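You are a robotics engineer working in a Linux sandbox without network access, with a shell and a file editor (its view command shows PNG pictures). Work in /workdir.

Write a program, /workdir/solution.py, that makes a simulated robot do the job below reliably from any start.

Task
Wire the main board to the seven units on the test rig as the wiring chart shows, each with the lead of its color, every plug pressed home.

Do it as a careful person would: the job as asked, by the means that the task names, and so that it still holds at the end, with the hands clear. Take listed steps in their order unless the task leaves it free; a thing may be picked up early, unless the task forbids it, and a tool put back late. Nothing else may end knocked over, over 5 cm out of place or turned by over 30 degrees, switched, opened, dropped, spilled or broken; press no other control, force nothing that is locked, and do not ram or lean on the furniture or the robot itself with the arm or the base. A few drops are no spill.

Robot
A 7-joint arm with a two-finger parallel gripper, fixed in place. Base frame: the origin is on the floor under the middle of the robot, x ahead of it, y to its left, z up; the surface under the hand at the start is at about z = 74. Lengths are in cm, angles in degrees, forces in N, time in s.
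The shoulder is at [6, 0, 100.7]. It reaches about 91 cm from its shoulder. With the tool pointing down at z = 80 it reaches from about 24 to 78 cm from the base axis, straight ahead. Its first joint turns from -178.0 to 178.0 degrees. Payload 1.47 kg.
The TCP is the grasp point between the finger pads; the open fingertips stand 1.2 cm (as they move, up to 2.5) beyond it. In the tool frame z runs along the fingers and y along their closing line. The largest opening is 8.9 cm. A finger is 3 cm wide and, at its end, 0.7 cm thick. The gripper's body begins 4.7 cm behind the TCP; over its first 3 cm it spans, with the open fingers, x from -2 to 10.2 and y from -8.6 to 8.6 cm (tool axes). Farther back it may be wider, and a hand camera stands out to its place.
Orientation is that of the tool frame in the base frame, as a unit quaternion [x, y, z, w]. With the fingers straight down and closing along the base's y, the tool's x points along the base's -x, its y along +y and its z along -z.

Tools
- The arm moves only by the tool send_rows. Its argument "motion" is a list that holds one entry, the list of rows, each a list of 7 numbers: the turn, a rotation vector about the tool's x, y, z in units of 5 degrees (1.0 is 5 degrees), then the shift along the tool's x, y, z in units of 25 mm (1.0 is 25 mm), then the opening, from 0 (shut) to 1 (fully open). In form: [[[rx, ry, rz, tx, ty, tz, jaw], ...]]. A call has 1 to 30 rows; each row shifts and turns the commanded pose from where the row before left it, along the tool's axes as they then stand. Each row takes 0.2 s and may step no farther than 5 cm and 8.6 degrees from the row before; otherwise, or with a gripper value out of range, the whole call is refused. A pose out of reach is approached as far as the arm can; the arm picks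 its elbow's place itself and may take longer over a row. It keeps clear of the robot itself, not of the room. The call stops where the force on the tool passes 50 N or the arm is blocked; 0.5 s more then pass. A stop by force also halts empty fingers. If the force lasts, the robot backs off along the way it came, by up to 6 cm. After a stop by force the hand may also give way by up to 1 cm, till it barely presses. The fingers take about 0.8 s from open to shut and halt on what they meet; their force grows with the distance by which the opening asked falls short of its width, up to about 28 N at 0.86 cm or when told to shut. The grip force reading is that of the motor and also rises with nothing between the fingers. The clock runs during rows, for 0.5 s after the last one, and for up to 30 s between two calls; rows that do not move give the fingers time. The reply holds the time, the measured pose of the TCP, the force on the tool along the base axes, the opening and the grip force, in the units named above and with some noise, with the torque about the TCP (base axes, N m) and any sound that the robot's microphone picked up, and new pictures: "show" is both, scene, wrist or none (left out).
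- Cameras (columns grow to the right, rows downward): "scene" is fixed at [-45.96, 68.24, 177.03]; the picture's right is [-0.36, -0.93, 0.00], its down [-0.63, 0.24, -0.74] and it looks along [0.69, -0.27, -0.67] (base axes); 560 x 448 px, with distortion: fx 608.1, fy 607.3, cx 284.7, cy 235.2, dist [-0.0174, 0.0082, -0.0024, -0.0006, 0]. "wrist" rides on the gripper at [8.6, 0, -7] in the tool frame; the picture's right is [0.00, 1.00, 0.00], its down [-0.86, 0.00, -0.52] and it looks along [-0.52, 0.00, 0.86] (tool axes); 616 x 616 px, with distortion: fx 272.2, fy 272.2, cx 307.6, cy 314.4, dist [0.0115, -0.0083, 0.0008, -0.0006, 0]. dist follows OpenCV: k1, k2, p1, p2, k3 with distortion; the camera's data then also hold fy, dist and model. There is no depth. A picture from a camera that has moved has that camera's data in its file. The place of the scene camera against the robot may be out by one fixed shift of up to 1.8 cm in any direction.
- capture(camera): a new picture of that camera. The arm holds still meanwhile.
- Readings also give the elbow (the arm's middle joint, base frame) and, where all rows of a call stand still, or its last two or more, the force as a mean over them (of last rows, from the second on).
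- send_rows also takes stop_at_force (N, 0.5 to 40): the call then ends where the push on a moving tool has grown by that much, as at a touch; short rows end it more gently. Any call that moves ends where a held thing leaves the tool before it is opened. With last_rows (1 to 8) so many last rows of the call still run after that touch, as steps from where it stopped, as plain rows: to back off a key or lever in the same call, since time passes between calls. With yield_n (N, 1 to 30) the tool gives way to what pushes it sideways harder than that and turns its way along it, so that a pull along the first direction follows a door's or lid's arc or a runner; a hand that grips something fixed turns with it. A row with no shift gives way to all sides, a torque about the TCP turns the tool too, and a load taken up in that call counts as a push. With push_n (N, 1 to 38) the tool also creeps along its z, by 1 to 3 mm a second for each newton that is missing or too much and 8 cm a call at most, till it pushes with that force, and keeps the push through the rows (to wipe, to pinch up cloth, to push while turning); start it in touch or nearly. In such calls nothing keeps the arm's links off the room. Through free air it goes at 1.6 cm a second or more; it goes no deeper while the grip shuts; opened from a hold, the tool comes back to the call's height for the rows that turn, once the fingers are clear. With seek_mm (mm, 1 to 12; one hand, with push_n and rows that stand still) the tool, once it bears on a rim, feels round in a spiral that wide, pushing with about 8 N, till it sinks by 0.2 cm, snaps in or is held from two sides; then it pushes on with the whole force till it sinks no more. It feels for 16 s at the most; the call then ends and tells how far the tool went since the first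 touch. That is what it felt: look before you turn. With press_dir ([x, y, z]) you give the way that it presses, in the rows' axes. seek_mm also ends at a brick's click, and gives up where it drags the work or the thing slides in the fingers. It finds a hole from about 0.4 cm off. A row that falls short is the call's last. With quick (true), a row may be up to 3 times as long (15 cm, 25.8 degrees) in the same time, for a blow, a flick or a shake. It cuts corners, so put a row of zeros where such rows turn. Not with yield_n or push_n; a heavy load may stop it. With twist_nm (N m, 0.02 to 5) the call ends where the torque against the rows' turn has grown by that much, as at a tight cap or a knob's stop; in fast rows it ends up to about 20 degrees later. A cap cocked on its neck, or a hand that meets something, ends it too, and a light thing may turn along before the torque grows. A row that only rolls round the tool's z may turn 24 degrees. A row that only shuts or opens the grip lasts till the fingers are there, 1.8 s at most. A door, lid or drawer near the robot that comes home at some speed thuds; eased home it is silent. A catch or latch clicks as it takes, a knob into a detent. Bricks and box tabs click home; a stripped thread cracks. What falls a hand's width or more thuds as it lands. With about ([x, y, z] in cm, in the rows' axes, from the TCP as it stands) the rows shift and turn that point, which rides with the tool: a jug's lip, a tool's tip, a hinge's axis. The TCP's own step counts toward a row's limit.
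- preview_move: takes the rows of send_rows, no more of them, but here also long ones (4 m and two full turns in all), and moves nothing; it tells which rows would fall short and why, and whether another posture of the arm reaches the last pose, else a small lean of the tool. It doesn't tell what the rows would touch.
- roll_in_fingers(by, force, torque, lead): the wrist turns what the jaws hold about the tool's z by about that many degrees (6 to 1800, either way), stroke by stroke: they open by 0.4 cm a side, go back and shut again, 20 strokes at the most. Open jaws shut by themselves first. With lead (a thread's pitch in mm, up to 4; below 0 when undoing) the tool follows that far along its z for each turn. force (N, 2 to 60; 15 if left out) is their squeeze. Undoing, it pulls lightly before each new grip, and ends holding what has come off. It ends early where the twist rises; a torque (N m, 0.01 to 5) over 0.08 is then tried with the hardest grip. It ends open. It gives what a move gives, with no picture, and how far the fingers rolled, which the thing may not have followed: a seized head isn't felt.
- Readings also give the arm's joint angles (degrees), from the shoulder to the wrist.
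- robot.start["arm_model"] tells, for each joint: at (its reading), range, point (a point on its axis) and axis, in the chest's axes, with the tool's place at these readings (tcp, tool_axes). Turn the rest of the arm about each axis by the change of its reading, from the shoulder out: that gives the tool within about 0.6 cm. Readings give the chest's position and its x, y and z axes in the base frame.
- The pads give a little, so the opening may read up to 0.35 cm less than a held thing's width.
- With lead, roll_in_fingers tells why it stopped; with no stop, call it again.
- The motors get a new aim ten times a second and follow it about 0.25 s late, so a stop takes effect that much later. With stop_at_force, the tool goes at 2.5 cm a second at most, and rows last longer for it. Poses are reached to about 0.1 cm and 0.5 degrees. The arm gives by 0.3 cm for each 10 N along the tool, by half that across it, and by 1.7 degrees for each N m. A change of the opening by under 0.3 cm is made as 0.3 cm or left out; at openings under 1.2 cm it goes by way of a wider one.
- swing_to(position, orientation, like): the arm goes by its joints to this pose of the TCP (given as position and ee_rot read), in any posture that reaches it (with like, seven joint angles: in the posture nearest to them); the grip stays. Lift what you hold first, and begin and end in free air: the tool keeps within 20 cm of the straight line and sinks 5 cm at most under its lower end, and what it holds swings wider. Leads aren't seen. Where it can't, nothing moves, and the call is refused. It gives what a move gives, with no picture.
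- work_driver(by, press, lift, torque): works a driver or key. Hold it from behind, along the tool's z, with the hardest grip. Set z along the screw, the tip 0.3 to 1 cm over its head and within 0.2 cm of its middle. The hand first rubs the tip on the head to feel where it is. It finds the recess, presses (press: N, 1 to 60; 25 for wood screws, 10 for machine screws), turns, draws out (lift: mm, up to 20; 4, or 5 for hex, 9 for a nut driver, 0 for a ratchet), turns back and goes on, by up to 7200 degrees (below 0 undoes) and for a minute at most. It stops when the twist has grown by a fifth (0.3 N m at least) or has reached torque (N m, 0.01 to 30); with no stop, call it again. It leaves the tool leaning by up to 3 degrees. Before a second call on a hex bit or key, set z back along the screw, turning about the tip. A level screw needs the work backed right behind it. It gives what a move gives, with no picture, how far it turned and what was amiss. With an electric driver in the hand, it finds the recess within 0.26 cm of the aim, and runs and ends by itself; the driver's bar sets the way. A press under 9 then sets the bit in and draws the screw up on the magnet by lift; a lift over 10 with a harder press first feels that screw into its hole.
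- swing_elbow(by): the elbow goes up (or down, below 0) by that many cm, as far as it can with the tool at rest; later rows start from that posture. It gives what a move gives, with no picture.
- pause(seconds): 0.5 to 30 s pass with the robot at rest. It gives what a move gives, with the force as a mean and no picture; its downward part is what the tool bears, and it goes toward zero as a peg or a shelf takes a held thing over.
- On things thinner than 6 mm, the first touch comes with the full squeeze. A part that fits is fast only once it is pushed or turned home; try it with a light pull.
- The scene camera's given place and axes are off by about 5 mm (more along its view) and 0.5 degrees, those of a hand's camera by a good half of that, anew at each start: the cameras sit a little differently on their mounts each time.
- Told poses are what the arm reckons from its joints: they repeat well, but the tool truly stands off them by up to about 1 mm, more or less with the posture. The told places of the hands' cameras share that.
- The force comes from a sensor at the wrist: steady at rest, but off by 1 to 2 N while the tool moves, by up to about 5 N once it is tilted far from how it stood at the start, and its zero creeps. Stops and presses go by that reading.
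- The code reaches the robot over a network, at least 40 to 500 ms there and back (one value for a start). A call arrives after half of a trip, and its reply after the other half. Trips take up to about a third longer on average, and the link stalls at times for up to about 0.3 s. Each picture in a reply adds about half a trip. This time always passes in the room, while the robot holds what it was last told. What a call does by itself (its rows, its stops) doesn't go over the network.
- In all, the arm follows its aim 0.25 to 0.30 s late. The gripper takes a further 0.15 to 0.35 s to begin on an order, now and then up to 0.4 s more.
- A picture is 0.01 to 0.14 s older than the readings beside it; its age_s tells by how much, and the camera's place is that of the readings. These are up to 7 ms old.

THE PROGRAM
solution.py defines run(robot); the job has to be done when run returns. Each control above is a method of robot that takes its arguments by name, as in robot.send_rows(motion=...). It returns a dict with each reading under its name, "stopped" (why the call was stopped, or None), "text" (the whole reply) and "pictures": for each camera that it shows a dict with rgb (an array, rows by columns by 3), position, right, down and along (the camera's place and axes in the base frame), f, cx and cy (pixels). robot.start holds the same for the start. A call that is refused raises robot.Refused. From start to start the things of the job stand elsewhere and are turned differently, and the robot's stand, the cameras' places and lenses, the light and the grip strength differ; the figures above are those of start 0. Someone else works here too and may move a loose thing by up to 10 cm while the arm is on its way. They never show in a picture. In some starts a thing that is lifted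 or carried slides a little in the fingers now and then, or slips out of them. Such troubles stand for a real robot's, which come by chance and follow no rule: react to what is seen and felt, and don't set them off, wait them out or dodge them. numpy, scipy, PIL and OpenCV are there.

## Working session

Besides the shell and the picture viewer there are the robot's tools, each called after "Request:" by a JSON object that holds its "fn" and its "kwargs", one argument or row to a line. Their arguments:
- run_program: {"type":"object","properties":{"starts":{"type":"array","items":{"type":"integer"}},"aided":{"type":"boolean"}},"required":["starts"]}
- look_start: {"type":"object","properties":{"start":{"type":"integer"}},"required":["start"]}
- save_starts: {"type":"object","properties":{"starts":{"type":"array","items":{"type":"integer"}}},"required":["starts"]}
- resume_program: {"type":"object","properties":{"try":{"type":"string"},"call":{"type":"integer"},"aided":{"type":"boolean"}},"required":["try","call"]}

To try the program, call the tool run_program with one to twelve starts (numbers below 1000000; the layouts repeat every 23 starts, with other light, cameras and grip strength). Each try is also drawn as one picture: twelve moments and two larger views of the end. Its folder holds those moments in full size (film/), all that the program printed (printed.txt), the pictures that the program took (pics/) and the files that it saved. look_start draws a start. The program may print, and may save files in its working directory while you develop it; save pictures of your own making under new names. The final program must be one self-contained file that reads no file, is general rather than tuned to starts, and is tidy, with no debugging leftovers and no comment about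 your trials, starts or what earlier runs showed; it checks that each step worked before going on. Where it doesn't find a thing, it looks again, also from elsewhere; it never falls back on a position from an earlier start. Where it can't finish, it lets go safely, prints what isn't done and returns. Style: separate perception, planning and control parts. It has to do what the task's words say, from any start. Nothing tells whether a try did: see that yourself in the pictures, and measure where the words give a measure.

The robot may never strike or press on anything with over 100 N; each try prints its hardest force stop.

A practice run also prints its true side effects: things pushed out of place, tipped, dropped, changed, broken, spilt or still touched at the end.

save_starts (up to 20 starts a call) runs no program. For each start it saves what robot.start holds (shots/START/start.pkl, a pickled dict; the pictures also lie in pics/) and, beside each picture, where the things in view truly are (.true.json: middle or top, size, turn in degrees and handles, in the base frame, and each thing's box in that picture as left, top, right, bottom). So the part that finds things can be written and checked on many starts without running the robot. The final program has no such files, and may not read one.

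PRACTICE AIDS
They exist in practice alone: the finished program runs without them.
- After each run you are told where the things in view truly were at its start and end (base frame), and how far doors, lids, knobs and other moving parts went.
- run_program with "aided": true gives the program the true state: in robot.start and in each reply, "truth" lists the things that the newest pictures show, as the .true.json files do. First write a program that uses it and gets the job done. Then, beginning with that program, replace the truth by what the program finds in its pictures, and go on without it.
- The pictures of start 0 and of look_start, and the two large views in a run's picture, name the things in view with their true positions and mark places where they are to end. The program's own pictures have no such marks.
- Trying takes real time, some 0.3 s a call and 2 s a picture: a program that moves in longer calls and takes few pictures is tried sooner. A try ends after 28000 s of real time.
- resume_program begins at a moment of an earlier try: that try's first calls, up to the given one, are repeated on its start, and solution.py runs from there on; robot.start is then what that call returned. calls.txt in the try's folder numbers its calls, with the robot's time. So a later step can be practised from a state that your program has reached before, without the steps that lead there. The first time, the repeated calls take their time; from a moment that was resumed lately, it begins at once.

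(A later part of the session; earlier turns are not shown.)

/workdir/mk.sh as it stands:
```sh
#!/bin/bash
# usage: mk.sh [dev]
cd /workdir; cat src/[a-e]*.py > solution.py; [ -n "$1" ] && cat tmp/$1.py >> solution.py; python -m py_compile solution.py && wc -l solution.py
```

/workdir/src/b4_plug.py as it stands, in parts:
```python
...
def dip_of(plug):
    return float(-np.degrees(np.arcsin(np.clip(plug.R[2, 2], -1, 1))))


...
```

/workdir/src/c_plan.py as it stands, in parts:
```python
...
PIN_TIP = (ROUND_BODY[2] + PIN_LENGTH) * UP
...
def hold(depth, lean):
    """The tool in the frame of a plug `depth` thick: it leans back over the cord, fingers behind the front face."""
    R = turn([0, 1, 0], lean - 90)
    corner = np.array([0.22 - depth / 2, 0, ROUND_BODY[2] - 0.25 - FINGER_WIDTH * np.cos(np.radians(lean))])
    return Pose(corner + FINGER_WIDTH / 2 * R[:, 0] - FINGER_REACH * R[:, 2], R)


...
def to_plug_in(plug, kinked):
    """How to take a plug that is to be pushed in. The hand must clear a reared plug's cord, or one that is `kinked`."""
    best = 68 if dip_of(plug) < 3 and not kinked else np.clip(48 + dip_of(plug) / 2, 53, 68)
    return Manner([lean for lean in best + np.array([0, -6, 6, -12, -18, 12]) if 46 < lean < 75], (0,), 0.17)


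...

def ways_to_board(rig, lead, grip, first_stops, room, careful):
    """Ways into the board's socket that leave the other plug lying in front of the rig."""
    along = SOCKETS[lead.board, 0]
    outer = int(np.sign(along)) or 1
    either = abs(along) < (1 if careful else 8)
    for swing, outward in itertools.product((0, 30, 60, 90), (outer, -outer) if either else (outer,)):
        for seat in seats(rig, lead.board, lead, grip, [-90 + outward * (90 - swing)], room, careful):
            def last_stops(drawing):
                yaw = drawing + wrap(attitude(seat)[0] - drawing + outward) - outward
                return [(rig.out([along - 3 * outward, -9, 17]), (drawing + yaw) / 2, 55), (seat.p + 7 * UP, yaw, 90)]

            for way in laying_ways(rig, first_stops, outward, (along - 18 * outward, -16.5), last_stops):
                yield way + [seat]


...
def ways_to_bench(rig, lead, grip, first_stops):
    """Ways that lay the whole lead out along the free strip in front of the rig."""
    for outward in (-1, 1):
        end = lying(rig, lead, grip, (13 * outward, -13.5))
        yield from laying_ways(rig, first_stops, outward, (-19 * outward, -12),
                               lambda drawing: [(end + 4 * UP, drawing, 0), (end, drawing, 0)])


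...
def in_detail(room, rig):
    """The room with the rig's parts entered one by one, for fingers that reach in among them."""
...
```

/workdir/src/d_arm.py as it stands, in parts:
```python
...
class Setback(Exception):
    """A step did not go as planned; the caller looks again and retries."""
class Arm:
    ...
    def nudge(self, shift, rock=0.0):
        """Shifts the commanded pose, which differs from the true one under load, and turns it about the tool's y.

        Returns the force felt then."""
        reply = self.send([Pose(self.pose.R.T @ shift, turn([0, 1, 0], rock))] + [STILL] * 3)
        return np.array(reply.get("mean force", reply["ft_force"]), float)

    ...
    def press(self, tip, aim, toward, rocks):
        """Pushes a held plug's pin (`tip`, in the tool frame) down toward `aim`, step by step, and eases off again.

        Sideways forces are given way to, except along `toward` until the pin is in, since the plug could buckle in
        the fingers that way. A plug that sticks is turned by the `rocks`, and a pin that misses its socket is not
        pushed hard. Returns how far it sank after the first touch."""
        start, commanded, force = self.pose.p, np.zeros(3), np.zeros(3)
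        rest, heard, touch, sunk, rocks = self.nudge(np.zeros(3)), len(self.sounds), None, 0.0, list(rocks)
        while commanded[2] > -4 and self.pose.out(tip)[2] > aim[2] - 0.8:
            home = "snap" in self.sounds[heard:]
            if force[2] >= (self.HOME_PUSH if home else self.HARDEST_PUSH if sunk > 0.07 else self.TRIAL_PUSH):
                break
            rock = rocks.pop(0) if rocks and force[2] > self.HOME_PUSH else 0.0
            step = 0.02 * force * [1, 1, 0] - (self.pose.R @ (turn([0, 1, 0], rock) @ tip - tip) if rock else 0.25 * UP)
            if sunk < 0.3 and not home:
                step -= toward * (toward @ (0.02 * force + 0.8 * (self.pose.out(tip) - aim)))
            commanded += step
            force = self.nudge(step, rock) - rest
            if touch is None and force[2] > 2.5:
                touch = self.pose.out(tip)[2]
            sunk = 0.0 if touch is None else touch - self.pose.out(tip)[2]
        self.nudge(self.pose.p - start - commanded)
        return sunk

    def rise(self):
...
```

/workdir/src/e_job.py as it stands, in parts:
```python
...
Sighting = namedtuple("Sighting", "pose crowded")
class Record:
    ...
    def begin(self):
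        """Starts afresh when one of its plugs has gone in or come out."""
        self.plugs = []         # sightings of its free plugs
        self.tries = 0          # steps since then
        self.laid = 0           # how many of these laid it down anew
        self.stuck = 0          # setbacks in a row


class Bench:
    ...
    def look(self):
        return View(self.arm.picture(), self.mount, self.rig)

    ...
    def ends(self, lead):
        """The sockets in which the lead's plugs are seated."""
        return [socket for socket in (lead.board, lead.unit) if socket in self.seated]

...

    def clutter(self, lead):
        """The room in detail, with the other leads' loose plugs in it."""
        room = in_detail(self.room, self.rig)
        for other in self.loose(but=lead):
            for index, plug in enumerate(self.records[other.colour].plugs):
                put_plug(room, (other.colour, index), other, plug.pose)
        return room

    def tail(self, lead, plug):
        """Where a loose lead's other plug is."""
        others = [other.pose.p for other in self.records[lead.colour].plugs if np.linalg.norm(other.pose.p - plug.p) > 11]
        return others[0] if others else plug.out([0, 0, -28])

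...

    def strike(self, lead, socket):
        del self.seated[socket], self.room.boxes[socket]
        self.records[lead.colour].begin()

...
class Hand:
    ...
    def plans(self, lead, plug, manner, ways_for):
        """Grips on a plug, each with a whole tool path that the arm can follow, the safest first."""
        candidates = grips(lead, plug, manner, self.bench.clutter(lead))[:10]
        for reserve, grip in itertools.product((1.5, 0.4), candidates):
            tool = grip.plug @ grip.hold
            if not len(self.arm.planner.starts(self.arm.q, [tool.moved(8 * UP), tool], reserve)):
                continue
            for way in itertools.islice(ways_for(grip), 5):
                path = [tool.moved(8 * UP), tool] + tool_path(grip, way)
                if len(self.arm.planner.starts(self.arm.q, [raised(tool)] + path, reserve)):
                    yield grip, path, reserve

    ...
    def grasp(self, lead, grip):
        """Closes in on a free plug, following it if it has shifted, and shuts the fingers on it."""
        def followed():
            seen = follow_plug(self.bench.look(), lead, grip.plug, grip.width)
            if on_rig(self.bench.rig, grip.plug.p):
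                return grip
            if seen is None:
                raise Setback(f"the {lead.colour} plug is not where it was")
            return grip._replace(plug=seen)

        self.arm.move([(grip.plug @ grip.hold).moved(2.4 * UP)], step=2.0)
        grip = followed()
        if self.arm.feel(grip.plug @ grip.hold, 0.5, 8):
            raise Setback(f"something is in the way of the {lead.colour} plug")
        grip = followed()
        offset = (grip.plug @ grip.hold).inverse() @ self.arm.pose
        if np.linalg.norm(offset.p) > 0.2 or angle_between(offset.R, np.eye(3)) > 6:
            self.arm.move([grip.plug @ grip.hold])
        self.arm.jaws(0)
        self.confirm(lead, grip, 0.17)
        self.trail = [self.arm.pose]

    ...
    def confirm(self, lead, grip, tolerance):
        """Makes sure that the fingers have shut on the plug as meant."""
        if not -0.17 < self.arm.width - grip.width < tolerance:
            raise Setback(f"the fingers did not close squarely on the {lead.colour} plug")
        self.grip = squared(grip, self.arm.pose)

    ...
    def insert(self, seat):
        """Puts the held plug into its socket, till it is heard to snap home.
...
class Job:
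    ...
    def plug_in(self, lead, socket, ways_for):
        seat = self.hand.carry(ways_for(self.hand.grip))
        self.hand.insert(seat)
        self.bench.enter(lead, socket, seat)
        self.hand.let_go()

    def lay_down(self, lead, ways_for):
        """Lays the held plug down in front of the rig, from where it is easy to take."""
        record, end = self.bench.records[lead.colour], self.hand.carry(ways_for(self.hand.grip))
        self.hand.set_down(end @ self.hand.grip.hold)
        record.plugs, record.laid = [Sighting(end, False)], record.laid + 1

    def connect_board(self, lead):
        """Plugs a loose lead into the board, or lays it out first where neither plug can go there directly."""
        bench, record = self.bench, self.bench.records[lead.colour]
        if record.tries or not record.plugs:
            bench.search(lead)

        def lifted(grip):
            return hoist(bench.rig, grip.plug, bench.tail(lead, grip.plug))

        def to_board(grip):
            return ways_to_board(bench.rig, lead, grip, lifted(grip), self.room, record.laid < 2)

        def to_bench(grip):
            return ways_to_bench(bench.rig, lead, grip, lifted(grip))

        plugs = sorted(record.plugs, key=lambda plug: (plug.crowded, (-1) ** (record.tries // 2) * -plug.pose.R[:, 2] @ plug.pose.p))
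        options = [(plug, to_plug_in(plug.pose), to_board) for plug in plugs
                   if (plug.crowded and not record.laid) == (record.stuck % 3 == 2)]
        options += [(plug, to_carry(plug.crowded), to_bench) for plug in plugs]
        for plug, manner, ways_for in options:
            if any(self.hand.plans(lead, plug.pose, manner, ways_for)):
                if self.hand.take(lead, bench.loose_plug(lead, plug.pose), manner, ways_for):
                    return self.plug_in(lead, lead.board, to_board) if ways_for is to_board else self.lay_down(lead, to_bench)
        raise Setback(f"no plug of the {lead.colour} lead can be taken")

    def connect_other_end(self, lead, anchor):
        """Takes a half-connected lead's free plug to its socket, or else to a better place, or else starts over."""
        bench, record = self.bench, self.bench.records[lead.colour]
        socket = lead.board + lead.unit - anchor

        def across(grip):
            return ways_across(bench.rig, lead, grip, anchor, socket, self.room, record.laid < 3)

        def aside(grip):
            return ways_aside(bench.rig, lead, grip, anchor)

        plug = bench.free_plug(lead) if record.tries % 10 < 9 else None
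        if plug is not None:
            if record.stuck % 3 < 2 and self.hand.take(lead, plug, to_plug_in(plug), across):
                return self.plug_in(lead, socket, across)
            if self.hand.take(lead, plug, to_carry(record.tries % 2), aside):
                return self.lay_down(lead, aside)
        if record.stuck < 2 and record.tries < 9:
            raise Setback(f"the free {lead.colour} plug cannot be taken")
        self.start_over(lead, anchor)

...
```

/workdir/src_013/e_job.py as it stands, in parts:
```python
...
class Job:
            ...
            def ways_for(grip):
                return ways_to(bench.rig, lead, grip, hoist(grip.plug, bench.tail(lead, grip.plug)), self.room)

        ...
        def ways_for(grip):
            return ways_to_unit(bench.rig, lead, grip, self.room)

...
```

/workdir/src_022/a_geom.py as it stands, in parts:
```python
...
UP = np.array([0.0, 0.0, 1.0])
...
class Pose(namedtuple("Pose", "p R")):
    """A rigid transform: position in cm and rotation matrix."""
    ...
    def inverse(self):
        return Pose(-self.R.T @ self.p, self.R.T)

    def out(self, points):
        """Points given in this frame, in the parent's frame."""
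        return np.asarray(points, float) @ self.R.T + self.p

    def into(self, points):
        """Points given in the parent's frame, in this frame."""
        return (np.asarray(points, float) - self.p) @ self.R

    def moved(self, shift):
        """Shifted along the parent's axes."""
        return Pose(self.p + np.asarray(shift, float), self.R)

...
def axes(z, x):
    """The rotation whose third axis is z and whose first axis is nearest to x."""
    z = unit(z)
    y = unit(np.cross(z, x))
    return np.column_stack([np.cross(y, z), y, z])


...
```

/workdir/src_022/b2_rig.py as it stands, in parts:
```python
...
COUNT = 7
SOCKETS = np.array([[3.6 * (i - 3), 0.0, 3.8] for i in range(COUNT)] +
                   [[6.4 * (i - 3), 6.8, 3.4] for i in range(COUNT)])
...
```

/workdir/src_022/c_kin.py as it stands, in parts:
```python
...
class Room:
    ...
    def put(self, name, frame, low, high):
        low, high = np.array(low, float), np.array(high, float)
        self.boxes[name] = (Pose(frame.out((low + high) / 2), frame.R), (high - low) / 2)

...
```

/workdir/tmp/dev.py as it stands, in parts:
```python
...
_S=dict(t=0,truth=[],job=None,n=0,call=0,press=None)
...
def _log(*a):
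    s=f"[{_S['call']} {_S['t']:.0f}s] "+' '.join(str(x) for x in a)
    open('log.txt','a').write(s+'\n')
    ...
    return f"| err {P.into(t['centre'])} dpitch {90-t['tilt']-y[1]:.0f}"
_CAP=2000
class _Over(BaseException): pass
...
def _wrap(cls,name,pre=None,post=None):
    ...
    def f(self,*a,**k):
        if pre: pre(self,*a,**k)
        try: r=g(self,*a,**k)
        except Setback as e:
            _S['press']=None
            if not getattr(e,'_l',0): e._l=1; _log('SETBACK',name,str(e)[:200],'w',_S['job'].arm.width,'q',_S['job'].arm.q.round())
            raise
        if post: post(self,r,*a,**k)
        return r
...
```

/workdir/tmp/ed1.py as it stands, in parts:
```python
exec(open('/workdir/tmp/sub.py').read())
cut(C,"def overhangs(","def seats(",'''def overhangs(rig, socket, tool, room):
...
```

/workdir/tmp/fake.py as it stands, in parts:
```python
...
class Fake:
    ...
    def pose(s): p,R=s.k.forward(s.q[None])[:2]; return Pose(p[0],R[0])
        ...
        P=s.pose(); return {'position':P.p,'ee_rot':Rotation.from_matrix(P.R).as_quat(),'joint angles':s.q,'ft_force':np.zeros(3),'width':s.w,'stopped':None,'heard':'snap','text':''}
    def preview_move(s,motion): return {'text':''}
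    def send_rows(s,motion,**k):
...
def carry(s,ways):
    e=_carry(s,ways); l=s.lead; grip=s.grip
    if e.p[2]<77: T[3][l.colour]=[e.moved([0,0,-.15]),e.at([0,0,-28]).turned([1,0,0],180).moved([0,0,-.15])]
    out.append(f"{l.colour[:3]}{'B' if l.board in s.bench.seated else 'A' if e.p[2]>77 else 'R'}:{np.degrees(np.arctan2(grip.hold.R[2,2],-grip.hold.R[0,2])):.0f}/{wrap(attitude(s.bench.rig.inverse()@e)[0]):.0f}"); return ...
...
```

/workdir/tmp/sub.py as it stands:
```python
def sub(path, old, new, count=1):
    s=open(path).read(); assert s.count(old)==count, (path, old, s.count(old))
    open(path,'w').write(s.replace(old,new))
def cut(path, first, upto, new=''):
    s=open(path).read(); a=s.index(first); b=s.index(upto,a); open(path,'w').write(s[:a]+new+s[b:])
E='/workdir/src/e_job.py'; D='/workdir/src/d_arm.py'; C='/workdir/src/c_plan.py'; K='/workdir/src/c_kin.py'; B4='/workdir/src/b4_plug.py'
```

```bash
cd /workdir; python - <<'E'
exec(open('/workdir/tmp/sub.py').read())
sub(E,'''        self.tries = 0          # steps since then
''','''        self.handled = None     # where the plug that was held last has been laid down
        self.tries = 0          # steps since then
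''')
sub(E,'''        record.plugs, record.laid = [Sighting(end, False)], record.laid + 1
''','''        record.plugs, record.handled, record.laid = [Sighting(end, False)], end.p, record.laid + 1
''')
sub(E,'''        plugs = sorted(record.plugs, key=lambda plug: (plug.crowded, (-1) ** (record.tries // 2) * -plug.pose.R[:, 2] @ plug.pose.p))
        options = [(plug, to_plug_in(plug.pose), to_board) for plug in plugs
''','''        def drawback(plug):
            """A cord keeps a curl behind the plug that it has hung from, so that plug should not become its tail."""
            return -plug.R[:, 2] @ plug.p if record.handled is None else np.linalg.norm(plug.p - record.handled)

        plugs = sorted(record.plugs, key=lambda plug: (plug.crowded, (-1) ** (record.tries // 2) * drawback(plug.pose)))
        options = [(plug, to_plug_in(plug.pose, record.stuck), to_board) for plug in plugs
''')
sub(E,'''to_plug_in(plug), across)''','''to_plug_in(plug, record.stuck), across)''')
sub(C,'''    for outward in (-1, 1):
        end = lying''','''    for outward in (outer_side(lead), -outer_side(lead)):
        end = lying''')
sub(C,'''    along = SOCKETS[lead.board, 0]
    outer = int(np.sign(along)) or 1
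''','''    along, outer = SOCKETS[lead.board, 0], outer_side(lead)
''')
sub(C,'''def ways_to_board(''','''def outer_side(lead):
    """The direction from the middle of the board's row toward the lead's socket."""
    return 1 if lead.board >= COUNT // 2 else -1


def ways_to_board(''')
sub(E,'''    def clutter(self, lead):
        """The room in detail, with the other leads' loose plugs in it."""
        room = in_detail(self.room, self.rig)
''','''    def clutter(self, lead, free):
        """The room in detail round a free plug: with other leads' loose plugs and, if it stands on end, its cord's arch."""
        room = in_detail(self.room, self.rig)
        for socket in self.ends(lead) if dip_of(free) > 53 else ():
            room.put("arch", Pose(free.p, axes(UP, self.seated[socket].p - free.p)), [7, -4, 0], [14, 4, 10])
''')
sub(E,'''self.bench.clutter(lead))[:10]''','''self.bench.clutter(lead, plug))[:10]''')
sub(E,'''    def strike(self, lead, socket):''','''    def refine(self, seat, plug):
        """A held plug that is home shows how far the rig's frame is off along the fingers' closing line."""
        self.rig = self.rig.moved(0.6 * np.clip(seat.into(plug.out(PIN_TIP))[1], -0.4, 0.4) * seat.R[:, 1])

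    def strike(self, lead, socket):''')
sub(E,'''        seat = self.hand.carry(ways_for(self.hand.grip))
        self.hand.insert(seat)
''','''        grip = self.hand.grip
        if grip.width > 1.5 and self.arm.width > grip.width + 0.08:
            raise Setback(f"the flat {lead.colour} plug sits askew in the fingers")
        seat = self.hand.carry(ways_for(grip))
        self.hand.insert(seat)
        self.bench.refine(seat, self.arm.pose @ grip.hold.inverse())
''')
sub(E,'''        self.confirm(lead, grip, 0.17)''','''        self.confirm(lead, grip, 0.22)''')
sub(D,'''> aim[2] - 0.8:''','''> aim[2] - 0.6:''')
sub(D,'''        self.nudge(self.pose.p - start - commanded)
        return sunk
''','''        beyond = self.pose.out(tip)[2] < aim[2] - 0.22
        self.nudge(self.pose.p - start - commanded)
        if beyond and "snap" not in self.sounds[heard:]:
            raise Setback("the plug has given way in the fingers")
        return sunk
''')
E
sed -i 's/^    def preview_move(s,motion)/    def pause(s,seconds): s.t+=seconds; return s.rep()\n&/' tmp/fake.py
python - <<'E'
s=open('/workdir/tmp/dev.py').read()
s=s.replace("_CAP=2000","_CAP=2400")
s=s.replace("""            _S['press']=None
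            if not getattr""","""            if _S['press']: _log('   press',' '.join(f'{z-_S["press"][0][0]:.2f}/{f-_S["press"][0][1]:.0f}{h}' for z,f,h in _S['press'][1:-1])); _S['press']=None; _S['job'].bench.look()
            _S['press']=None
            if not getattr""")
open('/workdir/tmp/dev.py','w').write(s)
E
./mk.sh dev; (OMP_NUM_THREADS=1 python tmp/fake.py 0 2 4 6 8 10 > tmp/f0.txt 2>&1 & OMP_NUM_THREADS=1 python tmp/fake.py 1 3 5 7 9 11 > tmp/f1.txt 2>&1; wait); cat tmp/f0.txt tmp/f1.txt | cut -c1-330
```

```text
2018 solution.py
0 seated 14 sim 1011 real 22 swings 44 q4 167 whiA:68/0 whiB:50/-180 greA:68/0 greB:48/-90 purA:68/-180 purB:58/-90 yelA:62/-120 yelB:56/-90 redA:62/-180 redB:53/-120 bluA:68/-180 bluB:54/-90 oraA:68/0 oraB:68/-60 [-12  -7  28] [ 0 -7 28] [12 -7 28] [  8 -15  24] [ -8 -15  24]
2 seated 14 sim 1029 real 25 swings 56 q4 159 whiA:68/0 whiB:53/-90 greA:68/0 greB:62/-180 purA:68/-180 purB:65/0 yelA:56/-120 yelB:58/-90 redA:62/-180 redB:55/-60 bluA:68/-180 bluB:58/-90 oraA:68/0 oraB:50/-90 [-12  -7  28] [ 0 -7 28] [12 -7 28] [  8 -15  24] [ -8 -18  20]
4 seated 14 sim 1051 real 28 swings 47 q4 156 whiA:68/0 whiB:59/-90 greA:68/0 greB:55/-180 purA:68/-180 purB:56/-90 yelR:40/0 yelA:62/-60 yelB:56/-90 redA:68/-180 redB:58/-90 bluA:68/-180 bluB:53/-90 oraA:68/0 oraB:53/-90 [-12  -7  28] [ 0 -7 28] [12 -7 28] [  8 -15  24] [ -8 -18  20]
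6 seated 14 sim 1048 real 26 swings 56 q4 152 whiA:56/0 whiB:53/-180 greA:68/0 greB:61/-90 purA:68/-180 purB:66/0 yelA:62/-120 yelB:53/-90 redA:68/-180 redB:61/-60 bluA:68/-180 bluB:62/-120 oraA:56/0 oraB:52/-90 [-12  -7  28] [ 0 -7 28] [12 -7 28] [  8 -15  24] [ -8 -18  20]
8 seated 14 sim 1108 real 32 swings 61 q4 162 whiA:56/0 whiB:62/-180 greR:20/-180 greA:62/0 greB:53/-180 purA:68/-180 purB:69/-180 yelA:68/-90 yelB:53/-90 redA:68/-180 redB:20/-63 redB:54/-60 bluA:68/-180 bluB:55/-90 oraA:68/0 oraB:53/-90 [-12  -7  28] [ 0 -7 28] [12 -7 28] [  8 -15  24] [ -8 -15  24]
10 seated 14 sim 1047 real 30 swings 53 q4 160 whiA:50/0 whiB:53/-180 greA:68/0 greB:53/-90 purA:68/-180 purB:64/0 yelA:62/-120 yelB:47/-90 redA:68/-180 redB:60/-90 bluA:68/-180 bluB:51/-90 oraA:68/0 oraB:54/-90 [-12  -7  28] [ 0 -7 28] [12 -7 28] [  8 -15  24] [ -8 -18  20]
1 seated 14 sim 1009 real 23 swings 48 q4 157 whiA:62/0 whiB:59/-180 greA:68/0 greB:59/-180 purA:68/-180 purB:56/-90 yelA:68/-90 yelB:62/-90 redA:68/-180 redB:52/-60 bluA:68/-180 bluB:50/-60 oraA:68/0 oraB:52/-90 [-12  -7  28] [ 0 -7 28] [12 -7 28] [  8 -15  24] [ -8 -18  20]
white lead: the arm finds no way on with the plug
red lead: the arm finds no pose from which to look
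3 seated 14 sim 1050 real 27 swings 52 q4 166 whiA:53/0 whiB:50/-180 greA:68/0 greB:57/-180 purA:68/-180 purB:54/-90 yelA:68/-60 yelB:53/-90 redA:65/-180 redB:53/-90 bluA:68/-180 bluB:60/-90 oraA:68/0 oraB:61/-90 [-12  -7  28] [ 0 -7 28] [12 -7 28] [  8 -15  24] [ -8 -15  24]
5 seated 14 sim 1015 real 23 swings 48 q4 164 whiA:56/0 whiB:56/-90 greA:68/0 greB:61/-180 purA:68/-180 purB:65/-180 yelA:68/-90 yelB:53/-90 redA:68/-180 redB:55/-90 bluA:68/-180 bluB:56/-90 oraA:68/0 oraB:68/-60 [-12  -7  28] [ 0 -7 28] [12 -7 28] [  8 -15  24] [ -8 -15  24]
7 seated 14 sim 1030 real 25 swings 53 q4 167 whiA:62/0 whiB:53/-180 greA:68/0 greB:56/-90 purA:68/-180 purB:67/0 yelA:62/-120 yelB:54/-90 redA:68/-180 redB:47/-60 bluA:68/-180 bluB:59/-60 oraA:68/0 oraB:53/-90 [-12  -7  28] [ 0 -7 28] [12 -7 28] [  8 -15  24] [ -8 -18  20]
9 seated 14 sim 1014 real 23 swings 48 q4 163 whiA:62/0 whiB:53/-180 greA:68/0 greB:62/-180 purA:68/-180 purB:54/-90 yelA:62/-120 yelB:53/-90 redA:68/-180 redB:47/-60 bluA:68/-180 bluB:50/-60 oraA:68/0 oraB:51/-90 [-12  -7  28] [ 0 -7 28] [12 -7 28] [  8 -15  24] [ -8 -15  24]
11 seated 14 sim 1041 real 28 swings 53 q4 164 whiA:68/0 whiB:63/-90 greA:68/0 greB:57/-180 purA:68/-180 purB:55/-90 yelA:68/-90 yelB:53/-90 redA:50/-180 redB:20/-117 redB:62/-90 bluA:68/-180 bluB:63/-90 oraA:68/0 oraB:61/-90 [-12  -7  28] [ 0 -7 28] [12 -7 28] [  8 -15  24] [ -8 -15  24]
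```

```bash
cd /workdir; cp -r src src_024
```

```text
(no output)
```

Request:
{"fn": "run_program", "kwargs": {
  "starts": [46,47,48,49,50,51,52,53,54,55,56,57],
  "aided": true
}}

```text
start 46: the program ran to its end; ended at 1357 s after 786 calls; force stops 0; side effects: none; picture: runs/024_start46/film.png
truly, at the start (base frame, cm): red lead middle [69.5, 5.9, 74.5]; red plug middle [56.2, 0.6, 74.7], turned -69.0 degrees; red plug middle [82.9, 10.9, 74.7], turned -70.0 degrees; blue lead middle [30.5, 61.0, 74.8]; blue plug middle [19.9, 51.4, 74.7], turned -48.0 degrees; blue plug middle [41.2, 70.5, 74.7], turned -48.0 degrees; white lead middle [29.2, 43.5, 74.3]; white plug middle [19.3, 33.2, 74.6], turned -44.0 degrees; white plug middle [39.3, 53.6, 74.6], turned -44.0 degrees; yellow lead middle [78.6, 9.6, 74.3]; yellow plug middle [68.1, -0.2, 74.7], turned -47.0 degrees; yellow plug middle [89.1, 19.3, 74.7], turned -47.0 degrees; purple lead middle [75.2, -2.2, 74.3]; purple plug middle [64.6, -11.8, 74.6], turned -48.0 degrees; purple plug middle [85.8, 7.3, 74.6], turned -48.0 degrees; orange lead middle [29.3, 52.8, 74.3]
truly, at the end (base frame, cm): red lead middle [43.8, 38.0, 81.5]; red plug middle [43.4, 43.6, 78.6], turned -14.0 degrees; red plug middle [47.0, 30.2, 79.0], turned 46.0 degrees; blue lead middle [44.2, 39.3, 81.5]; blue plug middle [47.8, 39.1, 78.6], turned 43.0 degrees; blue plug middle [44.5, 32.8, 79.1], turned 47.0 degrees; white lead middle [55.6, 29.6, 83.6]; white plug middle [52.5, 34.6, 78.6], turned -135.0 degrees; white plug middle [54.6, 22.7, 79.0], turned -136.0 degrees; yellow lead middle [54.3, 30.8, 84.7]; yellow plug middle [57.0, 30.1, 78.6], turned 45.0 degrees; yellow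 plug middle [52.1, 25.2, 79.0], turned 135.0 degrees; purple lead middle [57.5, 29.6, 83.9]; purple plug middle [61.6, 25.6, 78.7], turned 45.0 degrees; purple plug middle [49.6, 27.8, 79.0], turned 46.0 degrees; orange lead middle [65.8, 18.9, 81.8]
yellow lead: the arm finds no way on with the plug
yellow lead: the arm finds no pose from which to look
red lead: the arm was stopped: stopped in row 5: the held thing left the tool; the commanded pose is now the measured one
blue lead: the arm finds no way on with the plug
seated 14 time 1356.8

start 47: the program ran to its end; ended at 1183 s after 712 calls; force stops 0; side effects: none; picture: runs/024_start47/film.png
truly, at the start (base frame, cm): red lead middle [49.6, -47.3, 74.3]; red plug middle [35.3, -48.5, 74.7], turned -86.0 degrees; red plug middle [63.9, -46.3, 74.7], turned -86.0 degrees; blue lead middle [51.1, 23.2, 74.3]; blue plug middle [36.9, 24.9, 74.7], turned -97.0 degrees; blue plug middle [65.3, 21.4, 74.7], turned -97.0 degrees; white lead middle [45.7, 14.4, 74.3]; white plug middle [31.4, 15.2, 74.6], turned -94.0 degrees; white plug middle [60.0, 13.3, 74.6], turned -94.0 degrees; yellow lead middle [46.0, -41.7, 74.3]; yellow plug middle [31.7, -42.0, 74.7], turned -89.0 degrees; yellow plug middle [60.3, -41.6, 74.7], turned -89.0 degrees; purple lead middle [50.9, -55.7, 74.3]; purple plug middle [36.7, -54.6, 74.6], turned -95.0 degrees; purple plug middle [65.2, -57.1, 74.6], turned -95.0 degrees; orange lead middle [42.2, 20.7, 74.3]
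truly, at the end (base frame, cm): red lead middle [48.2, 2.0, 81.1]; red plug middle [51.6, 5.2, 78.6], turned -1.0 degrees; red plug middle [44.7, -6.7, 79.0], turned 0.0 degrees; blue lead middle [49.4, 0.1, 83.2]; blue plug middle [51.5, -1.2, 78.6], turned 0.0 degrees; blue plug middle [44.7, -3.2, 79.0], turned 0.0 degrees; white lead middle [50.5, -14.3, 83.5]; white plug middle [51.6, -7.6, 78.6], turned -180.0 degrees; white plug middle [44.8, -17.7, 79.1], turned 179.0 degrees; yellow lead middle [49.8, -11.8, 83.2]; yellow plug middle [51.5, -14.0, 78.6], turned -90.0 degrees; yellow plug middle [44.7, -14.1, 79.0], turned 61.0 degrees; purple lead middle [50.9, -13.5, 83.7]; purple plug middle [51.5, -20.4, 78.6], turned 0.0 degrees; purple plug middle [44.7, -10.5, 79.1], turned 0.0 degrees; orange lead middle [49.5, -27.0, 82.0]
yellow lead: the fingers did not close squarely on the yellow plug
yellow lead: the fingers did not close squarely on the yellow plug
seated 14 time 1182.5

start 48: the program ran to its end; ended at 1815 s after 1097 calls; force stops 0; side effects: none; picture: runs/024_start48/film.png
truly, at the start (base frame, cm): red lead middle [51.7, -40.1, 74.3]; red plug middle [37.4, -40.8, 74.7], turned -88.0 degrees; red plug middle [66.0, -39.6, 74.7], turned -88.0 degrees; blue lead middle [52.8, 21.8, 74.3]; blue plug middle [38.6, 20.4, 74.7], turned -85.0 degrees; blue plug middle [67.1, 23.1, 74.7], turned -85.0 degrees; white lead middle [46.7, 17.9, 74.3]; white plug middle [32.6, 15.6, 74.6], turned -81.0 degrees; white plug middle [60.8, 20.0, 74.6], turned -81.0 degrees; yellow lead middle [44.5, -34.2, 74.3]; yellow plug middle [30.2, -32.7, 74.7], turned -96.0 degrees; yellow plug middle [58.7, -35.9, 74.7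], turned -96.0 degrees; purple lead middle [45.3, -51.4, 74.3]; purple plug middle [31.3, -48.3, 74.6], turned -103.0 degrees; purple plug middle [59.2, -54.7, 74.6], turned -103.0 degrees; orange lead middle [41.1, 27.3, 74.3]
truly, at the end (base frame, cm): red lead middle [48.5, 6.9, 81.0]; red plug middle [51.6, 10.2, 78.6], turned 0.0 degrees; red plug middle [44.7, -1.7, 79.0], turned 0.0 degrees; blue lead middle [49.7, 5.8, 83.9]; blue plug middle [51.6, 3.8, 78.6], turned -1.0 degrees; blue plug middle [44.7, 1.8, 79.0], turned 0.0 degrees; white lead middle [50.4, -9.0, 84.5]; white plug middle [51.6, -2.6, 78.7], turned 179.0 degrees; white plug middle [44.7, -12.7, 79.1], turned 180.0 degrees; yellow lead middle [49.4, -10.5, 83.0]; yellow plug middle [51.6, -9.0, 78.6], turned -91.0 degrees; yellow plug middle [44.6, -9.0, 79.0], turned 121.0 degrees; purple lead middle [47.5, -11.9, 85.1]; purple plug middle [51.6, -15.4, 78.6], turned 1.0 degrees; purple plug middle [44.7, -5.4, 79.0], turned 0.0 degrees; orange lead middle [51.1, -19.9, 80.1]
green lead: the arm was stopped: stopped in row 9: the held thing left the tool; the commanded pose is now the measured one
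blue lead: the fingers did not close squarely on the blue plug
blue lead: something is in the way of the blue plug
blue lead: the arm finds no way on with the plug
Not done: the green lead from J6.
seated 13 time 1815.0

start 49: the program ran to its end; ended at 1221 s after 677 calls; force stops 0; side effects: none; picture: runs/024_start49/film.png
truly, at the start (base frame, cm): red lead middle [58.5, -53.3, 74.5]; red plug middle [44.9, -57.2, 74.7], turned -84.0 degrees; red plug middle [70.5, -45.8, 74.7], turned -48.0 degrees; blue lead middle [65.2, 26.6, 74.3]; blue plug middle [50.9, 25.6, 74.7], turned -86.0 degrees; blue plug middle [79.5, 27.5, 74.7], turned -86.0 degrees; white lead middle [51.1, 11.7, 74.3]; white plug middle [37.4, 7.5, 74.6], turned -73.0 degrees; white plug middle [64.8, 15.7, 74.6], turned -73.0 degrees; yellow lead middle [53.7, -41.0, 74.3]; yellow plug middle [39.5, -43.1, 74.7], turned -82.0 degrees; yellow plug middle [67.9, -39.1, 74.7], turned -82.0 degrees; purple lead middle [56.9, -51.3, 74.3]; purple plug middle [42.8, -49.6, 74.6], turned -93.0 degrees; purple plug middle [70.8, -53.7, 74.6], turned -94.0 degrees; orange lead middle [52.0, 19.2, 74.3]
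truly, at the end (base frame, cm): red lead middle [59.8, 0.8, 81.3]; red plug middle [61.5, 5.2, 78.6], turned -91.0 degrees; red plug middle [54.7, -6.8, 79.0], turned 91.0 degrees; blue lead middle [58.6, 0.0, 84.2]; blue plug middle [61.6, -1.2, 78.6], turned 0.0 degrees; blue plug middle [54.6, -3.2, 79.0], turned -1.0 degrees; white lead middle [60.4, -13.8, 84.0]; white plug middle [61.5, -7.6, 78.6], turned 179.0 degrees; white plug middle [54.6, -17.7, 79.1], turned 180.0 degrees; yellow lead middle [59.5, -16.1, 83.8]; yellow plug middle [61.6, -14.0, 78.6], turned -91.0 degrees; yellow plug middle [54.7, -14.0, 79.0], turned 120.0 degrees; purple lead middle [58.3, -17.3, 85.2]; purple plug middle [61.6, -20.5, 78.7], turned 1.0 degrees; purple plug middle [54.7, -10.4, 79.0], turned 1.0 degrees; orange lead middle [60.5, -25.9, 81.6]
seated 14 time 1220.6

start 50: the program ran to its end; ended at 1715 s after 990 calls; force stops 0; side effects: none; picture: runs/024_start50/film.png
truly, at the start (base frame, cm): red lead middle [49.3, -46.4, 74.3]; red plug middle [35.0, -47.6, 74.7], turned -85.0 degrees; red plug middle [63.6, -45.3, 74.7], turned -85.0 degrees; blue lead middle [56.0, 21.9, 74.3]; blue plug middle [41.8, 22.9, 74.7], turned -94.0 degrees; blue plug middle [70.3, 20.8, 74.7], turned -94.0 degrees; white lead middle [52.1, 14.6, 74.4]; white plug middle [37.9, 15.7, 74.6], turned -96.0 degrees; white plug middle [66.2, 12.7, 74.6], turned -98.0 degrees; yellow lead middle [49.9, -39.7, 74.3]; yellow plug middle [35.6, -39.6, 74.7], turned -91.0 degrees; yellow plug middle [64.2, -40.0, 74.7], turned -91.0 degrees; purple lead middle [54.7, -51.6, 74.3]; purple plug middle [40.5, -53.9, 74.6], turned -81.0 degrees; purple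 plug middle [68.8, -49.5, 74.6], turned -81.0 degrees; orange lead middle [58.6, 15.9, 74.4]
truly, at the end (base frame, cm): red lead middle [53.1, 1.9, 81.6]; red plug middle [56.6, 5.2, 78.6], turned 0.0 degrees; red plug middle [49.7, -6.7, 79.0], turned 0.0 degrees; blue lead middle [53.9, 0.1, 83.6]; blue plug middle [56.6, -1.2, 78.6], turned 0.0 degrees; blue plug middle [49.6, -3.2, 79.0], turned -1.0 degrees; white lead middle [56.4, -14.0, 82.8]; white plug middle [49.7, -17.6, 79.1], turned -1.0 degrees; white plug middle [56.6, -7.6, 78.6], turned 0.0 degrees; yellow lead middle [55.1, -11.8, 84.8]; yellow plug middle [56.6, -14.0, 78.6], turned 0.0 degrees; yellow plug middle [49.7, -14.0, 79.0], turned 61.0 degrees; purple lead middle [56.3, -14.2, 84.2]; purple plug middle [56.6, -20.4, 78.7], turned 0.0 degrees; purple plug middle [49.7, -10.3, 79.1], turned 0.0 degrees; orange lead middle [53.9, -28.1, 84.1]
white lead: something is in the way of the white plug
white lead: the fingers did not close squarely on the white plug
white lead: the fingers did not close squarely on the white plug
white lead: something is in the way of the white plug
white lead: the arm fell short of its aim
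green lead: the fingers did not close squarely on the green plug
seated 14 time 1714.4

start 51: the program ran to its end; ended at 2174 s after 1209 calls; force stops 0; side effects: none; picture: runs/024_start51/film.png
truly, at the start (base frame, cm): red lead middle [56.1, -47.1, 74.3]; red plug middle [42.6, -42.7, 74.7], turned -102.0 degrees; red plug middle [69.3, -52.5, 74.7], turned -108.0 degrees; blue lead middle [53.6, 20.0, 74.3]; blue plug middle [39.3, 19.9, 74.7], turned -90.0 degrees; blue plug middle [67.9, 19.9, 74.7], turned -90.0 degrees; white lead middle [57.9, 8.4, 74.3]; white plug middle [43.6, 7.8, 74.6], turned -88.0 degrees; white plug middle [72.2, 8.7, 74.6], turned -88.0 degrees; yellow lead middle [60.8, -47.2, 74.5]; yellow plug middle [46.6, -48.6, 74.7], turned -86.0 degrees; yellow plug middle [75.0, -45.1, 74.7], turned -79.0 degrees; purple lead middle [52.2, -58.1, 74.3]; purple plug middle [37.9, -58.8, 74.6], turned -88.0 degrees; purple plug middle [66.5, -57.6, 74.6], turned -88.0 degrees; orange lead middle [58.4, 15.4, 74.3]
truly, at the end (base frame, cm): red lead middle [58.3, -3.3, 80.9]; red plug middle [61.6, 0.2, 78.6], turned 1.0 degrees; red plug middle [54.7, -11.8, 79.0], turned 1.0 degrees; blue lead middle [58.7, -4.6, 83.2]; blue plug middle [61.6, -6.2, 78.6], turned 1.0 degrees; blue plug middle [54.6, -8.2, 79.0], turned 1.0 degrees; white lead middle [48.5, -21.4, 77.4]; white plug middle [38.2, -27.8, 74.6], turned -46.0 degrees; white plug middle [54.8, -22.6, 79.0], turned -180.0 degrees; yellow lead middle [59.9, -21.7, 83.6]; yellow plug middle [61.6, -19.0, 78.6], turned -89.0 degrees; yellow plug middle [54.6, -19.0, 79.0], turned 90.0 degrees; purple lead middle [58.6, -22.4, 84.9];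 purple plug middle [61.6, -25.4, 78.7], turned 1.0 degrees; purple plug middle [54.7, -15.4, 79.0], turned 0.0 degrees; orange lead middle [59.9, -32.1, 81.7]
Not done: the white lead from J5.
Not done: the green lead from J6.
seated 12 time 2174.2

start 52: the program ran to its end; ended at 2404 s after 1336 calls; force stops 0; side effects: none; picture: runs/024_start52/film.png
truly, at the start (base frame, cm): red lead middle [58.1, -50.7, 74.3]; red plug middle [44.3, -47.0, 74.7], turned -105.0 degrees; red plug middle [71.9, -54.6, 74.7], turned -105.0 degrees; blue lead middle [58.0, 29.3, 74.3]; blue plug middle [43.9, 32.1, 74.7], turned -101.0 degrees; blue plug middle [72.0, 26.4, 74.7], turned -101.0 degrees; white lead middle [48.5, 12.9, 74.3]; white plug middle [34.3, 10.6, 74.6], turned -81.0 degrees; white plug middle [62.6, 15.0, 74.6], turned -82.0 degrees; yellow lead middle [55.7, -42.9, 74.3]; yellow plug middle [41.8, -39.4, 74.7], turned -105.0 degrees; yellow plug middle [69.5, -46.6, 74.7], turned -105.0 degrees; purple lead middle [51.3, -57.4, 74.3]; purple plug middle [37.0, -58.1, 74.6], turned -88.0 degrees; purple plug middle [65.6, -56.9, 74.6], turned -88.0 degrees; orange lead middle [59.4, 17.6, 74.3]
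truly, at the end (base frame, cm): red lead middle [53.3, 1.6, 81.2]; red plug middle [56.6, 5.2, 78.6], turned 0.0 degrees; red plug middle [49.7, -6.8, 79.0], turned 1.0 degrees; blue lead middle [54.2, -0.1, 82.9]; blue plug middle [56.6, -1.2, 78.6], turned 0.0 degrees; blue plug middle [49.6, -3.2, 79.0], turned 0.0 degrees; white lead middle [48.5, 12.9, 74.3]; white plug middle [34.3, 10.6, 74.6], turned -81.0 degrees; white plug middle [62.6, 15.0, 74.6], turned -81.0 degrees; yellow lead middle [53.4, -16.0, 82.4]; yellow plug middle [56.5, -14.0, 78.6], turned -120.0 degrees; yellow plug middle [49.7, -14.0, 79.0], turned 179.0 degrees; purple lead middle [52.0, -17.2, 84.3]; purple plug middle [56.5, -20.4, 78.6], turned 1.0 degrees; purple plug middle [49.6, -10.4, 79.0], turned 0.0 degrees; orange lead middle [54.1, -26.4, 82.6]
white lead: the white plug is not where it was
white lead: the white plug is not where it was
white lead: the white plug is not where it was
white lead: the white plug is not where it was
white lead: the white plug is not where it was
white lead: the white plug is not where it was
green lead: the arm was stopped: stopped in row 4: the arm was blocked (forearm on the robot's body); the commanded pose is now the measured one
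white lead: the white plug is not where it was
white lead: the white plug is not where it was
white lead: the white plug is not where it was
white lead: the white plug is not where it was
white lead: the white plug is not where it was
white lead: the white plug is not where it was
time cap
seated 11 time 2403.9

start 53: the program ran to its end; ended at 1281 s after 757 calls; force stops 0; side effects: none; picture: runs/024_start53/film.png
truly, at the start (base frame, cm): red lead middle [65.7, -41.0, 74.3]; red plug middle [51.4, -39.7, 74.7], turned -96.0 degrees; red plug middle [79.9, -42.6, 74.7], turned -96.0 degrees; blue lead middle [50.6, 30.6, 74.3]; blue plug middle [36.3, 30.8, 74.7], turned -91.0 degrees; blue plug middle [64.9, 30.2, 74.7], turned -91.0 degrees; white lead middle [56.7, 17.8, 74.3]; white plug middle [42.9, 14.1, 74.6], turned -75.0 degrees; white plug middle [70.6, 21.3, 74.6], turned -75.0 degrees; yellow lead middle [54.9, -37.4, 74.3]; yellow plug middle [40.7, -36.2, 74.7], turned -95.0 degrees; yellow plug middle [69.2, -38.8, 74.7], turned -95.0 degrees; purple lead middle [54.4, -49.1, 74.3]; purple plug middle [40.2, -50.7, 74.6], turned -84.0 degrees; purple plug middle [68.6, -47.6, 74.6], turned -84.0 degrees; orange lead middle [65.0, 23.8, 74.3]
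truly, at the end (base frame, cm): red lead middle [58.2, 6.8, 81.2]; red plug middle [61.6, 10.2, 78.8], turned 0.0 degrees; red plug middle [54.7, -1.7, 79.0], turned 1.0 degrees; blue lead middle [58.3, 4.8, 84.3]; blue plug middle [61.6, 3.8, 78.6], turned 1.0 degrees; blue plug middle [54.6, 1.8, 79.0], turned 0.0 degrees; white lead middle [59.7, -7.7, 82.2]; white plug middle [61.5, -2.6, 78.6], turned 180.0 degrees; white plug middle [54.7, -12.6, 79.0], turned 179.0 degrees; yellow lead middle [60.0, -6.6, 84.8]; yellow plug middle [61.6, -9.0, 78.6], turned 0.0 degrees; yellow plug middle [54.6, -9.0, 79.0], turned 91.0 degrees; purple lead middle [58.2, -12.0, 85.3]; purple plug middle [61.5, -15.4, 78.7], turned 1.0 degrees; purple plug middle [54.7, -5.4, 79.0], turned 0.0 degrees; orange lead middle [59.3, -23.2, 82.5]
orange lead: the arm finds no way on with the plug
seated 14 time 1280.5

start 54: the program ran to its end; ended at 1213 s after 709 calls; force stops 0; side effects: none; picture: runs/024_start54/film.png
truly, at the start (base frame, cm): red lead middle [52.5, -52.5, 74.3]; red plug middle [38.1, -52.5, 74.7], turned -91.0 degrees; red plug middle [66.8, -52.8, 74.7], turned -91.0 degrees; blue lead middle [55.5, 20.6, 74.3]; blue plug middle [41.2, 21.5, 74.7], turned -94.0 degrees; blue plug middle [69.8, 19.6, 74.7], turned -94.0 degrees; white lead middle [53.9, 6.7, 74.3]; white plug middle [39.9, 3.9, 74.6], turned -79.0 degrees; white plug middle [68.0, 9.4, 74.6], turned -79.0 degrees; yellow lead middle [60.5, -46.8, 74.3]; yellow plug middle [46.1, -46.2, 74.7], turned -93.0 degrees; yellow plug middle [74.7, -47.6, 74.7], turned -93.0 degrees; purple lead middle [53.0, -58.5, 74.3]; purple plug middle [38.7, -57.2,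 74.6], turned -95.0 degrees; purple plug middle [67.2, -59.9, 74.6], turned -95.0 degrees; orange lead middle [58.9, 12.8, 74.3]
truly, at the end (base frame, cm): red lead middle [58.2, -3.1, 80.9]; red plug middle [61.6, 0.2, 78.6], turned -1.0 degrees; red plug middle [54.7, -11.7, 79.0], turned 1.0 degrees; blue lead middle [57.9, -4.8, 85.2]; blue plug middle [61.4, -6.2, 78.6], turned 2.0 degrees; blue plug middle [54.6, -8.1, 79.0], turned 0.0 degrees; white lead middle [59.5, -18.8, 84.1]; white plug middle [61.5, -12.6, 78.6], turned -180.0 degrees; white plug middle [54.7, -22.6, 79.1], turned 180.0 degrees; yellow lead middle [59.2, -20.9, 84.2]; yellow plug middle [61.4, -19.0, 78.6], turned -90.0 degrees; yellow plug middle [54.6, -19.0, 79.0], turned 120.0 degrees; purple lead middle [58.8, -22.2, 85.3]; purple plug middle [61.6, -25.4, 78.7], turned 1.0 degrees; purple plug middle [54.7, -15.4, 79.0], turned 0.0 degrees; orange lead middle [59.8, -32.3, 82.2]
white lead: something is in the way of the white plug
seated 14 time 1212.5

start 55: the program ran to its end; ended at 1348 s after 796 calls; force stops 0; side effects: none; picture: runs/024_start55/film.png
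truly, at the start (base frame, cm): red lead middle [74.9, 1.0, 74.3]; red plug middle [64.0, -8.4, 74.7], turned -50.0 degrees; red plug middle [85.9, 10.1, 74.7], turned -50.0 degrees; blue lead middle [33.6, 53.6, 74.8]; blue plug middle [20.9, 46.7, 74.9], turned -63.0 degrees; blue plug middle [46.0, 60.7, 74.7], turned -59.0 degrees; white lead middle [33.9, 44.5, 74.3]; white plug middle [27.9, 31.6, 74.6], turned -17.0 degrees; white plug middle [41.1, 56.7, 74.6], turned -26.0 degrees; yellow lead middle [78.3, 9.6, 74.3]; yellow plug middle [67.3, 0.4, 74.7], turned -50.0 degrees; yellow plug middle [89.3, 18.7, 74.7], turned -50.0 degrees; purple lead middle [82.0, 0.3, 74.3]; purple plug middle [72.3, -10.3, 74.6], turned -43.0 degrees; purple plug middle [91.7, 10.7, 74.6], turned -43.0 degrees; orange lead middle [25.2, 49.9, 74.3]
truly, at the end (base frame, cm): red lead middle [42.8, 38.4, 81.9]; red plug middle [43.4, 43.7, 78.6], turned 75.0 degrees; red plug middle [47.0, 30.4, 79.0], turned 45.0 degrees; blue lead middle [44.9, 39.4, 83.0]; blue plug middle [47.9, 39.1, 78.6], turned 46.0 degrees; blue plug middle [44.5, 32.8, 79.0], turned 75.0 degrees; white lead middle [54.7, 28.0, 83.9]; white plug middle [52.4, 34.5, 78.7], turned -136.0 degrees; white plug middle [54.6, 22.4, 79.3], turned -136.0 degrees; yellow lead middle [53.5, 30.0, 85.0]; yellow plug middle [57.0, 30.1, 78.6], turned 45.0 degrees; yellow plug middle [52.1, 25.2, 79.0], turned 108.0 degrees; purple lead middle [56.6, 29.8, 84.4]; purple plug middle [61.6, 25.6, 78.7], turned 45.0 degrees; purple plug middle [49.5, 27.8, 79.1], turned 45.0 degrees; orange lead middle [64.3, 17.8, 82.5]
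purple lead: the flat purple plug sits askew in the fingers
red lead: the arm was stopped: stopped in row 5: the held thing left the tool; the commanded pose is now the measured one
seated 14 time 1347.7

start 56: the program ran to its end; ended at 1507 s after 869 calls; force stops 0; side effects: none; picture: runs/024_start56/film.png
truly, at the start (base frame, cm): red lead middle [50.4, -52.3, 74.3]; red plug middle [36.1, -51.1, 74.7], turned -95.0 degrees; red plug middle [64.7, -53.7, 74.7], turned -95.0 degrees; blue lead middle [54.8, 20.6, 74.3]; blue plug middle [40.5, 21.3, 74.7], turned -93.0 degrees; blue plug middle [69.1, 19.7, 74.7], turned -93.0 degrees; white lead middle [51.1, 7.4, 74.3]; white plug middle [36.8, 7.4, 74.6], turned -91.0 degrees; white plug middle [65.4, 7.0, 74.6], turned -91.0 degrees; yellow lead middle [41.4, -47.1, 74.3]; yellow plug middle [27.2, -45.4, 74.7], turned -97.0 degrees; yellow plug middle [55.6, -49.0, 74.7], turned -97.0 degrees; purple lead middle [49.2, -58.8, 74.3]; purple plug middle [35.4, -55.1, 74.6], turned -106.0 degrees; purple plug middle [62.9, -62.8, 74.6], turned -106.0 degrees; orange lead middle [45.4, 14.9, 74.3]
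truly, at the end (base frame, cm): red lead middle [47.5, -3.2, 82.0]; red plug middle [51.6, 0.2, 78.6], turned 30.0 degrees; red plug middle [44.8, -11.8, 79.0], turned 1.0 degrees; blue lead middle [48.5, -5.0, 82.7]; blue plug middle [44.7, -8.3, 79.0], turned 180.0 degrees; blue plug middle [51.5, -6.2, 78.6], turned -180.0 degrees; white lead middle [51.0, -18.8, 83.8]; white plug middle [51.6, -12.6, 78.6], turned -180.0 degrees; white plug middle [44.7, -22.6, 79.0], turned 179.0 degrees; yellow lead middle [50.4, -17.1, 85.2]; yellow plug middle [51.6, -19.0, 78.6], turned 1.0 degrees; yellow plug middle [44.7, -19.0, 79.0], turned 60.0 degrees; purple lead middle [49.8, -19.1, 83.2]; purple plug middle [44.6, -15.3, 79.1], turned 180.0 degrees; purple plug middle [51.5, -25.4, 78.6], turned -180.0 degrees; orange lead middle [48.5, -32.8, 83.5]
purple lead: the flat purple plug sits askew in the fingers
seated 14 time 1507.2

start 57: the program ran to its end; ended at 2402 s after 1478 calls; force stops 0; side effects: mb yellow lead b is still touched; mb green lead is still touched; picture: runs/024_start57/film.png
truly, at the start (base frame, cm): red lead middle [66.1, -37.4, 74.3]; red plug middle [52.1, -40.2, 74.7], turned -80.0 degrees; red plug middle [80.2, -34.9, 74.7], turned -79.0 degrees; blue lead middle [69.2, 31.0, 74.3]; blue plug middle [54.9, 30.7, 74.7], turned -89.0 degrees; blue plug middle [83.5, 31.1, 74.7], turned -89.0 degrees; white lead middle [62.2, 20.8, 74.3]; white plug middle [48.1, 18.7, 74.6], turned -82.0 degrees; white plug middle [76.4, 22.7, 74.6], turned -82.0 degrees; yellow lead middle [56.4, -38.0, 74.5]; yellow plug middle [42.2, -36.1, 74.7], turned -98.0 degrees; yellow plug middle [70.5, -40.1, 74.7],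 turned -98.0 degrees; purple lead middle [58.4, -44.7, 74.3]; purple plug middle [44.1, -45.5, 74.6], turned -87.0 degrees; purple plug middle [72.7, -44.1, 74.6], turned -87.0 degrees; orange lead middle [68.5, 24.4, 74.3]
truly, at the end (base frame, cm): red lead middle [66.1, -37.4, 74.3]; red plug middle [52.1, -40.2, 74.7], turned -80.0 degrees; red plug middle [80.2, -34.9, 74.7], turned -79.0 degrees; blue plug middle [83.5, 31.1, 74.7], turned -89.0 degrees; white lead middle [64.2, -7.2, 86.1]; white plug middle [59.8, -12.6, 79.0], turned -1.0 degrees; white plug middle [66.6, -2.6, 78.7], turned 0.0 degrees; yellow lead middle [59.9, -1.6, 81.7]; yellow plug middle [51.3, 3.6, 75.2], turned -97.0 degrees; yellow plug middle [59.9, -9.0, 79.6], turned 90.0 degrees; purple lead middle [64.2, -11.4, 85.8]; purple plug middle [66.6, -15.4, 78.6], turned 0.0 degrees; purple plug middle [59.7, -5.4, 79.0], turned 1.0 degrees; orange lead middle [68.5, 24.4, 74.3]; orange plug middle [54.2, 24.0, 74.7], turned -89.0 degrees; orange plug middle [82.8, 24.7, 74.7], turned -88.0 degrees
white lead: something is in the way of the white plug
green lead: the fingers did not close squarely on the green plug
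green lead: the free green plug cannot be taken
green lead: the free green plug cannot be taken
green lead: the free green plug cannot be taken
green lead: the free green plug cannot be taken
green lead: the free green plug cannot be taken
green lead: the free green plug cannot be taken
green lead: the free green plug cannot be taken
time cap
seated 5 time 2401.5
```

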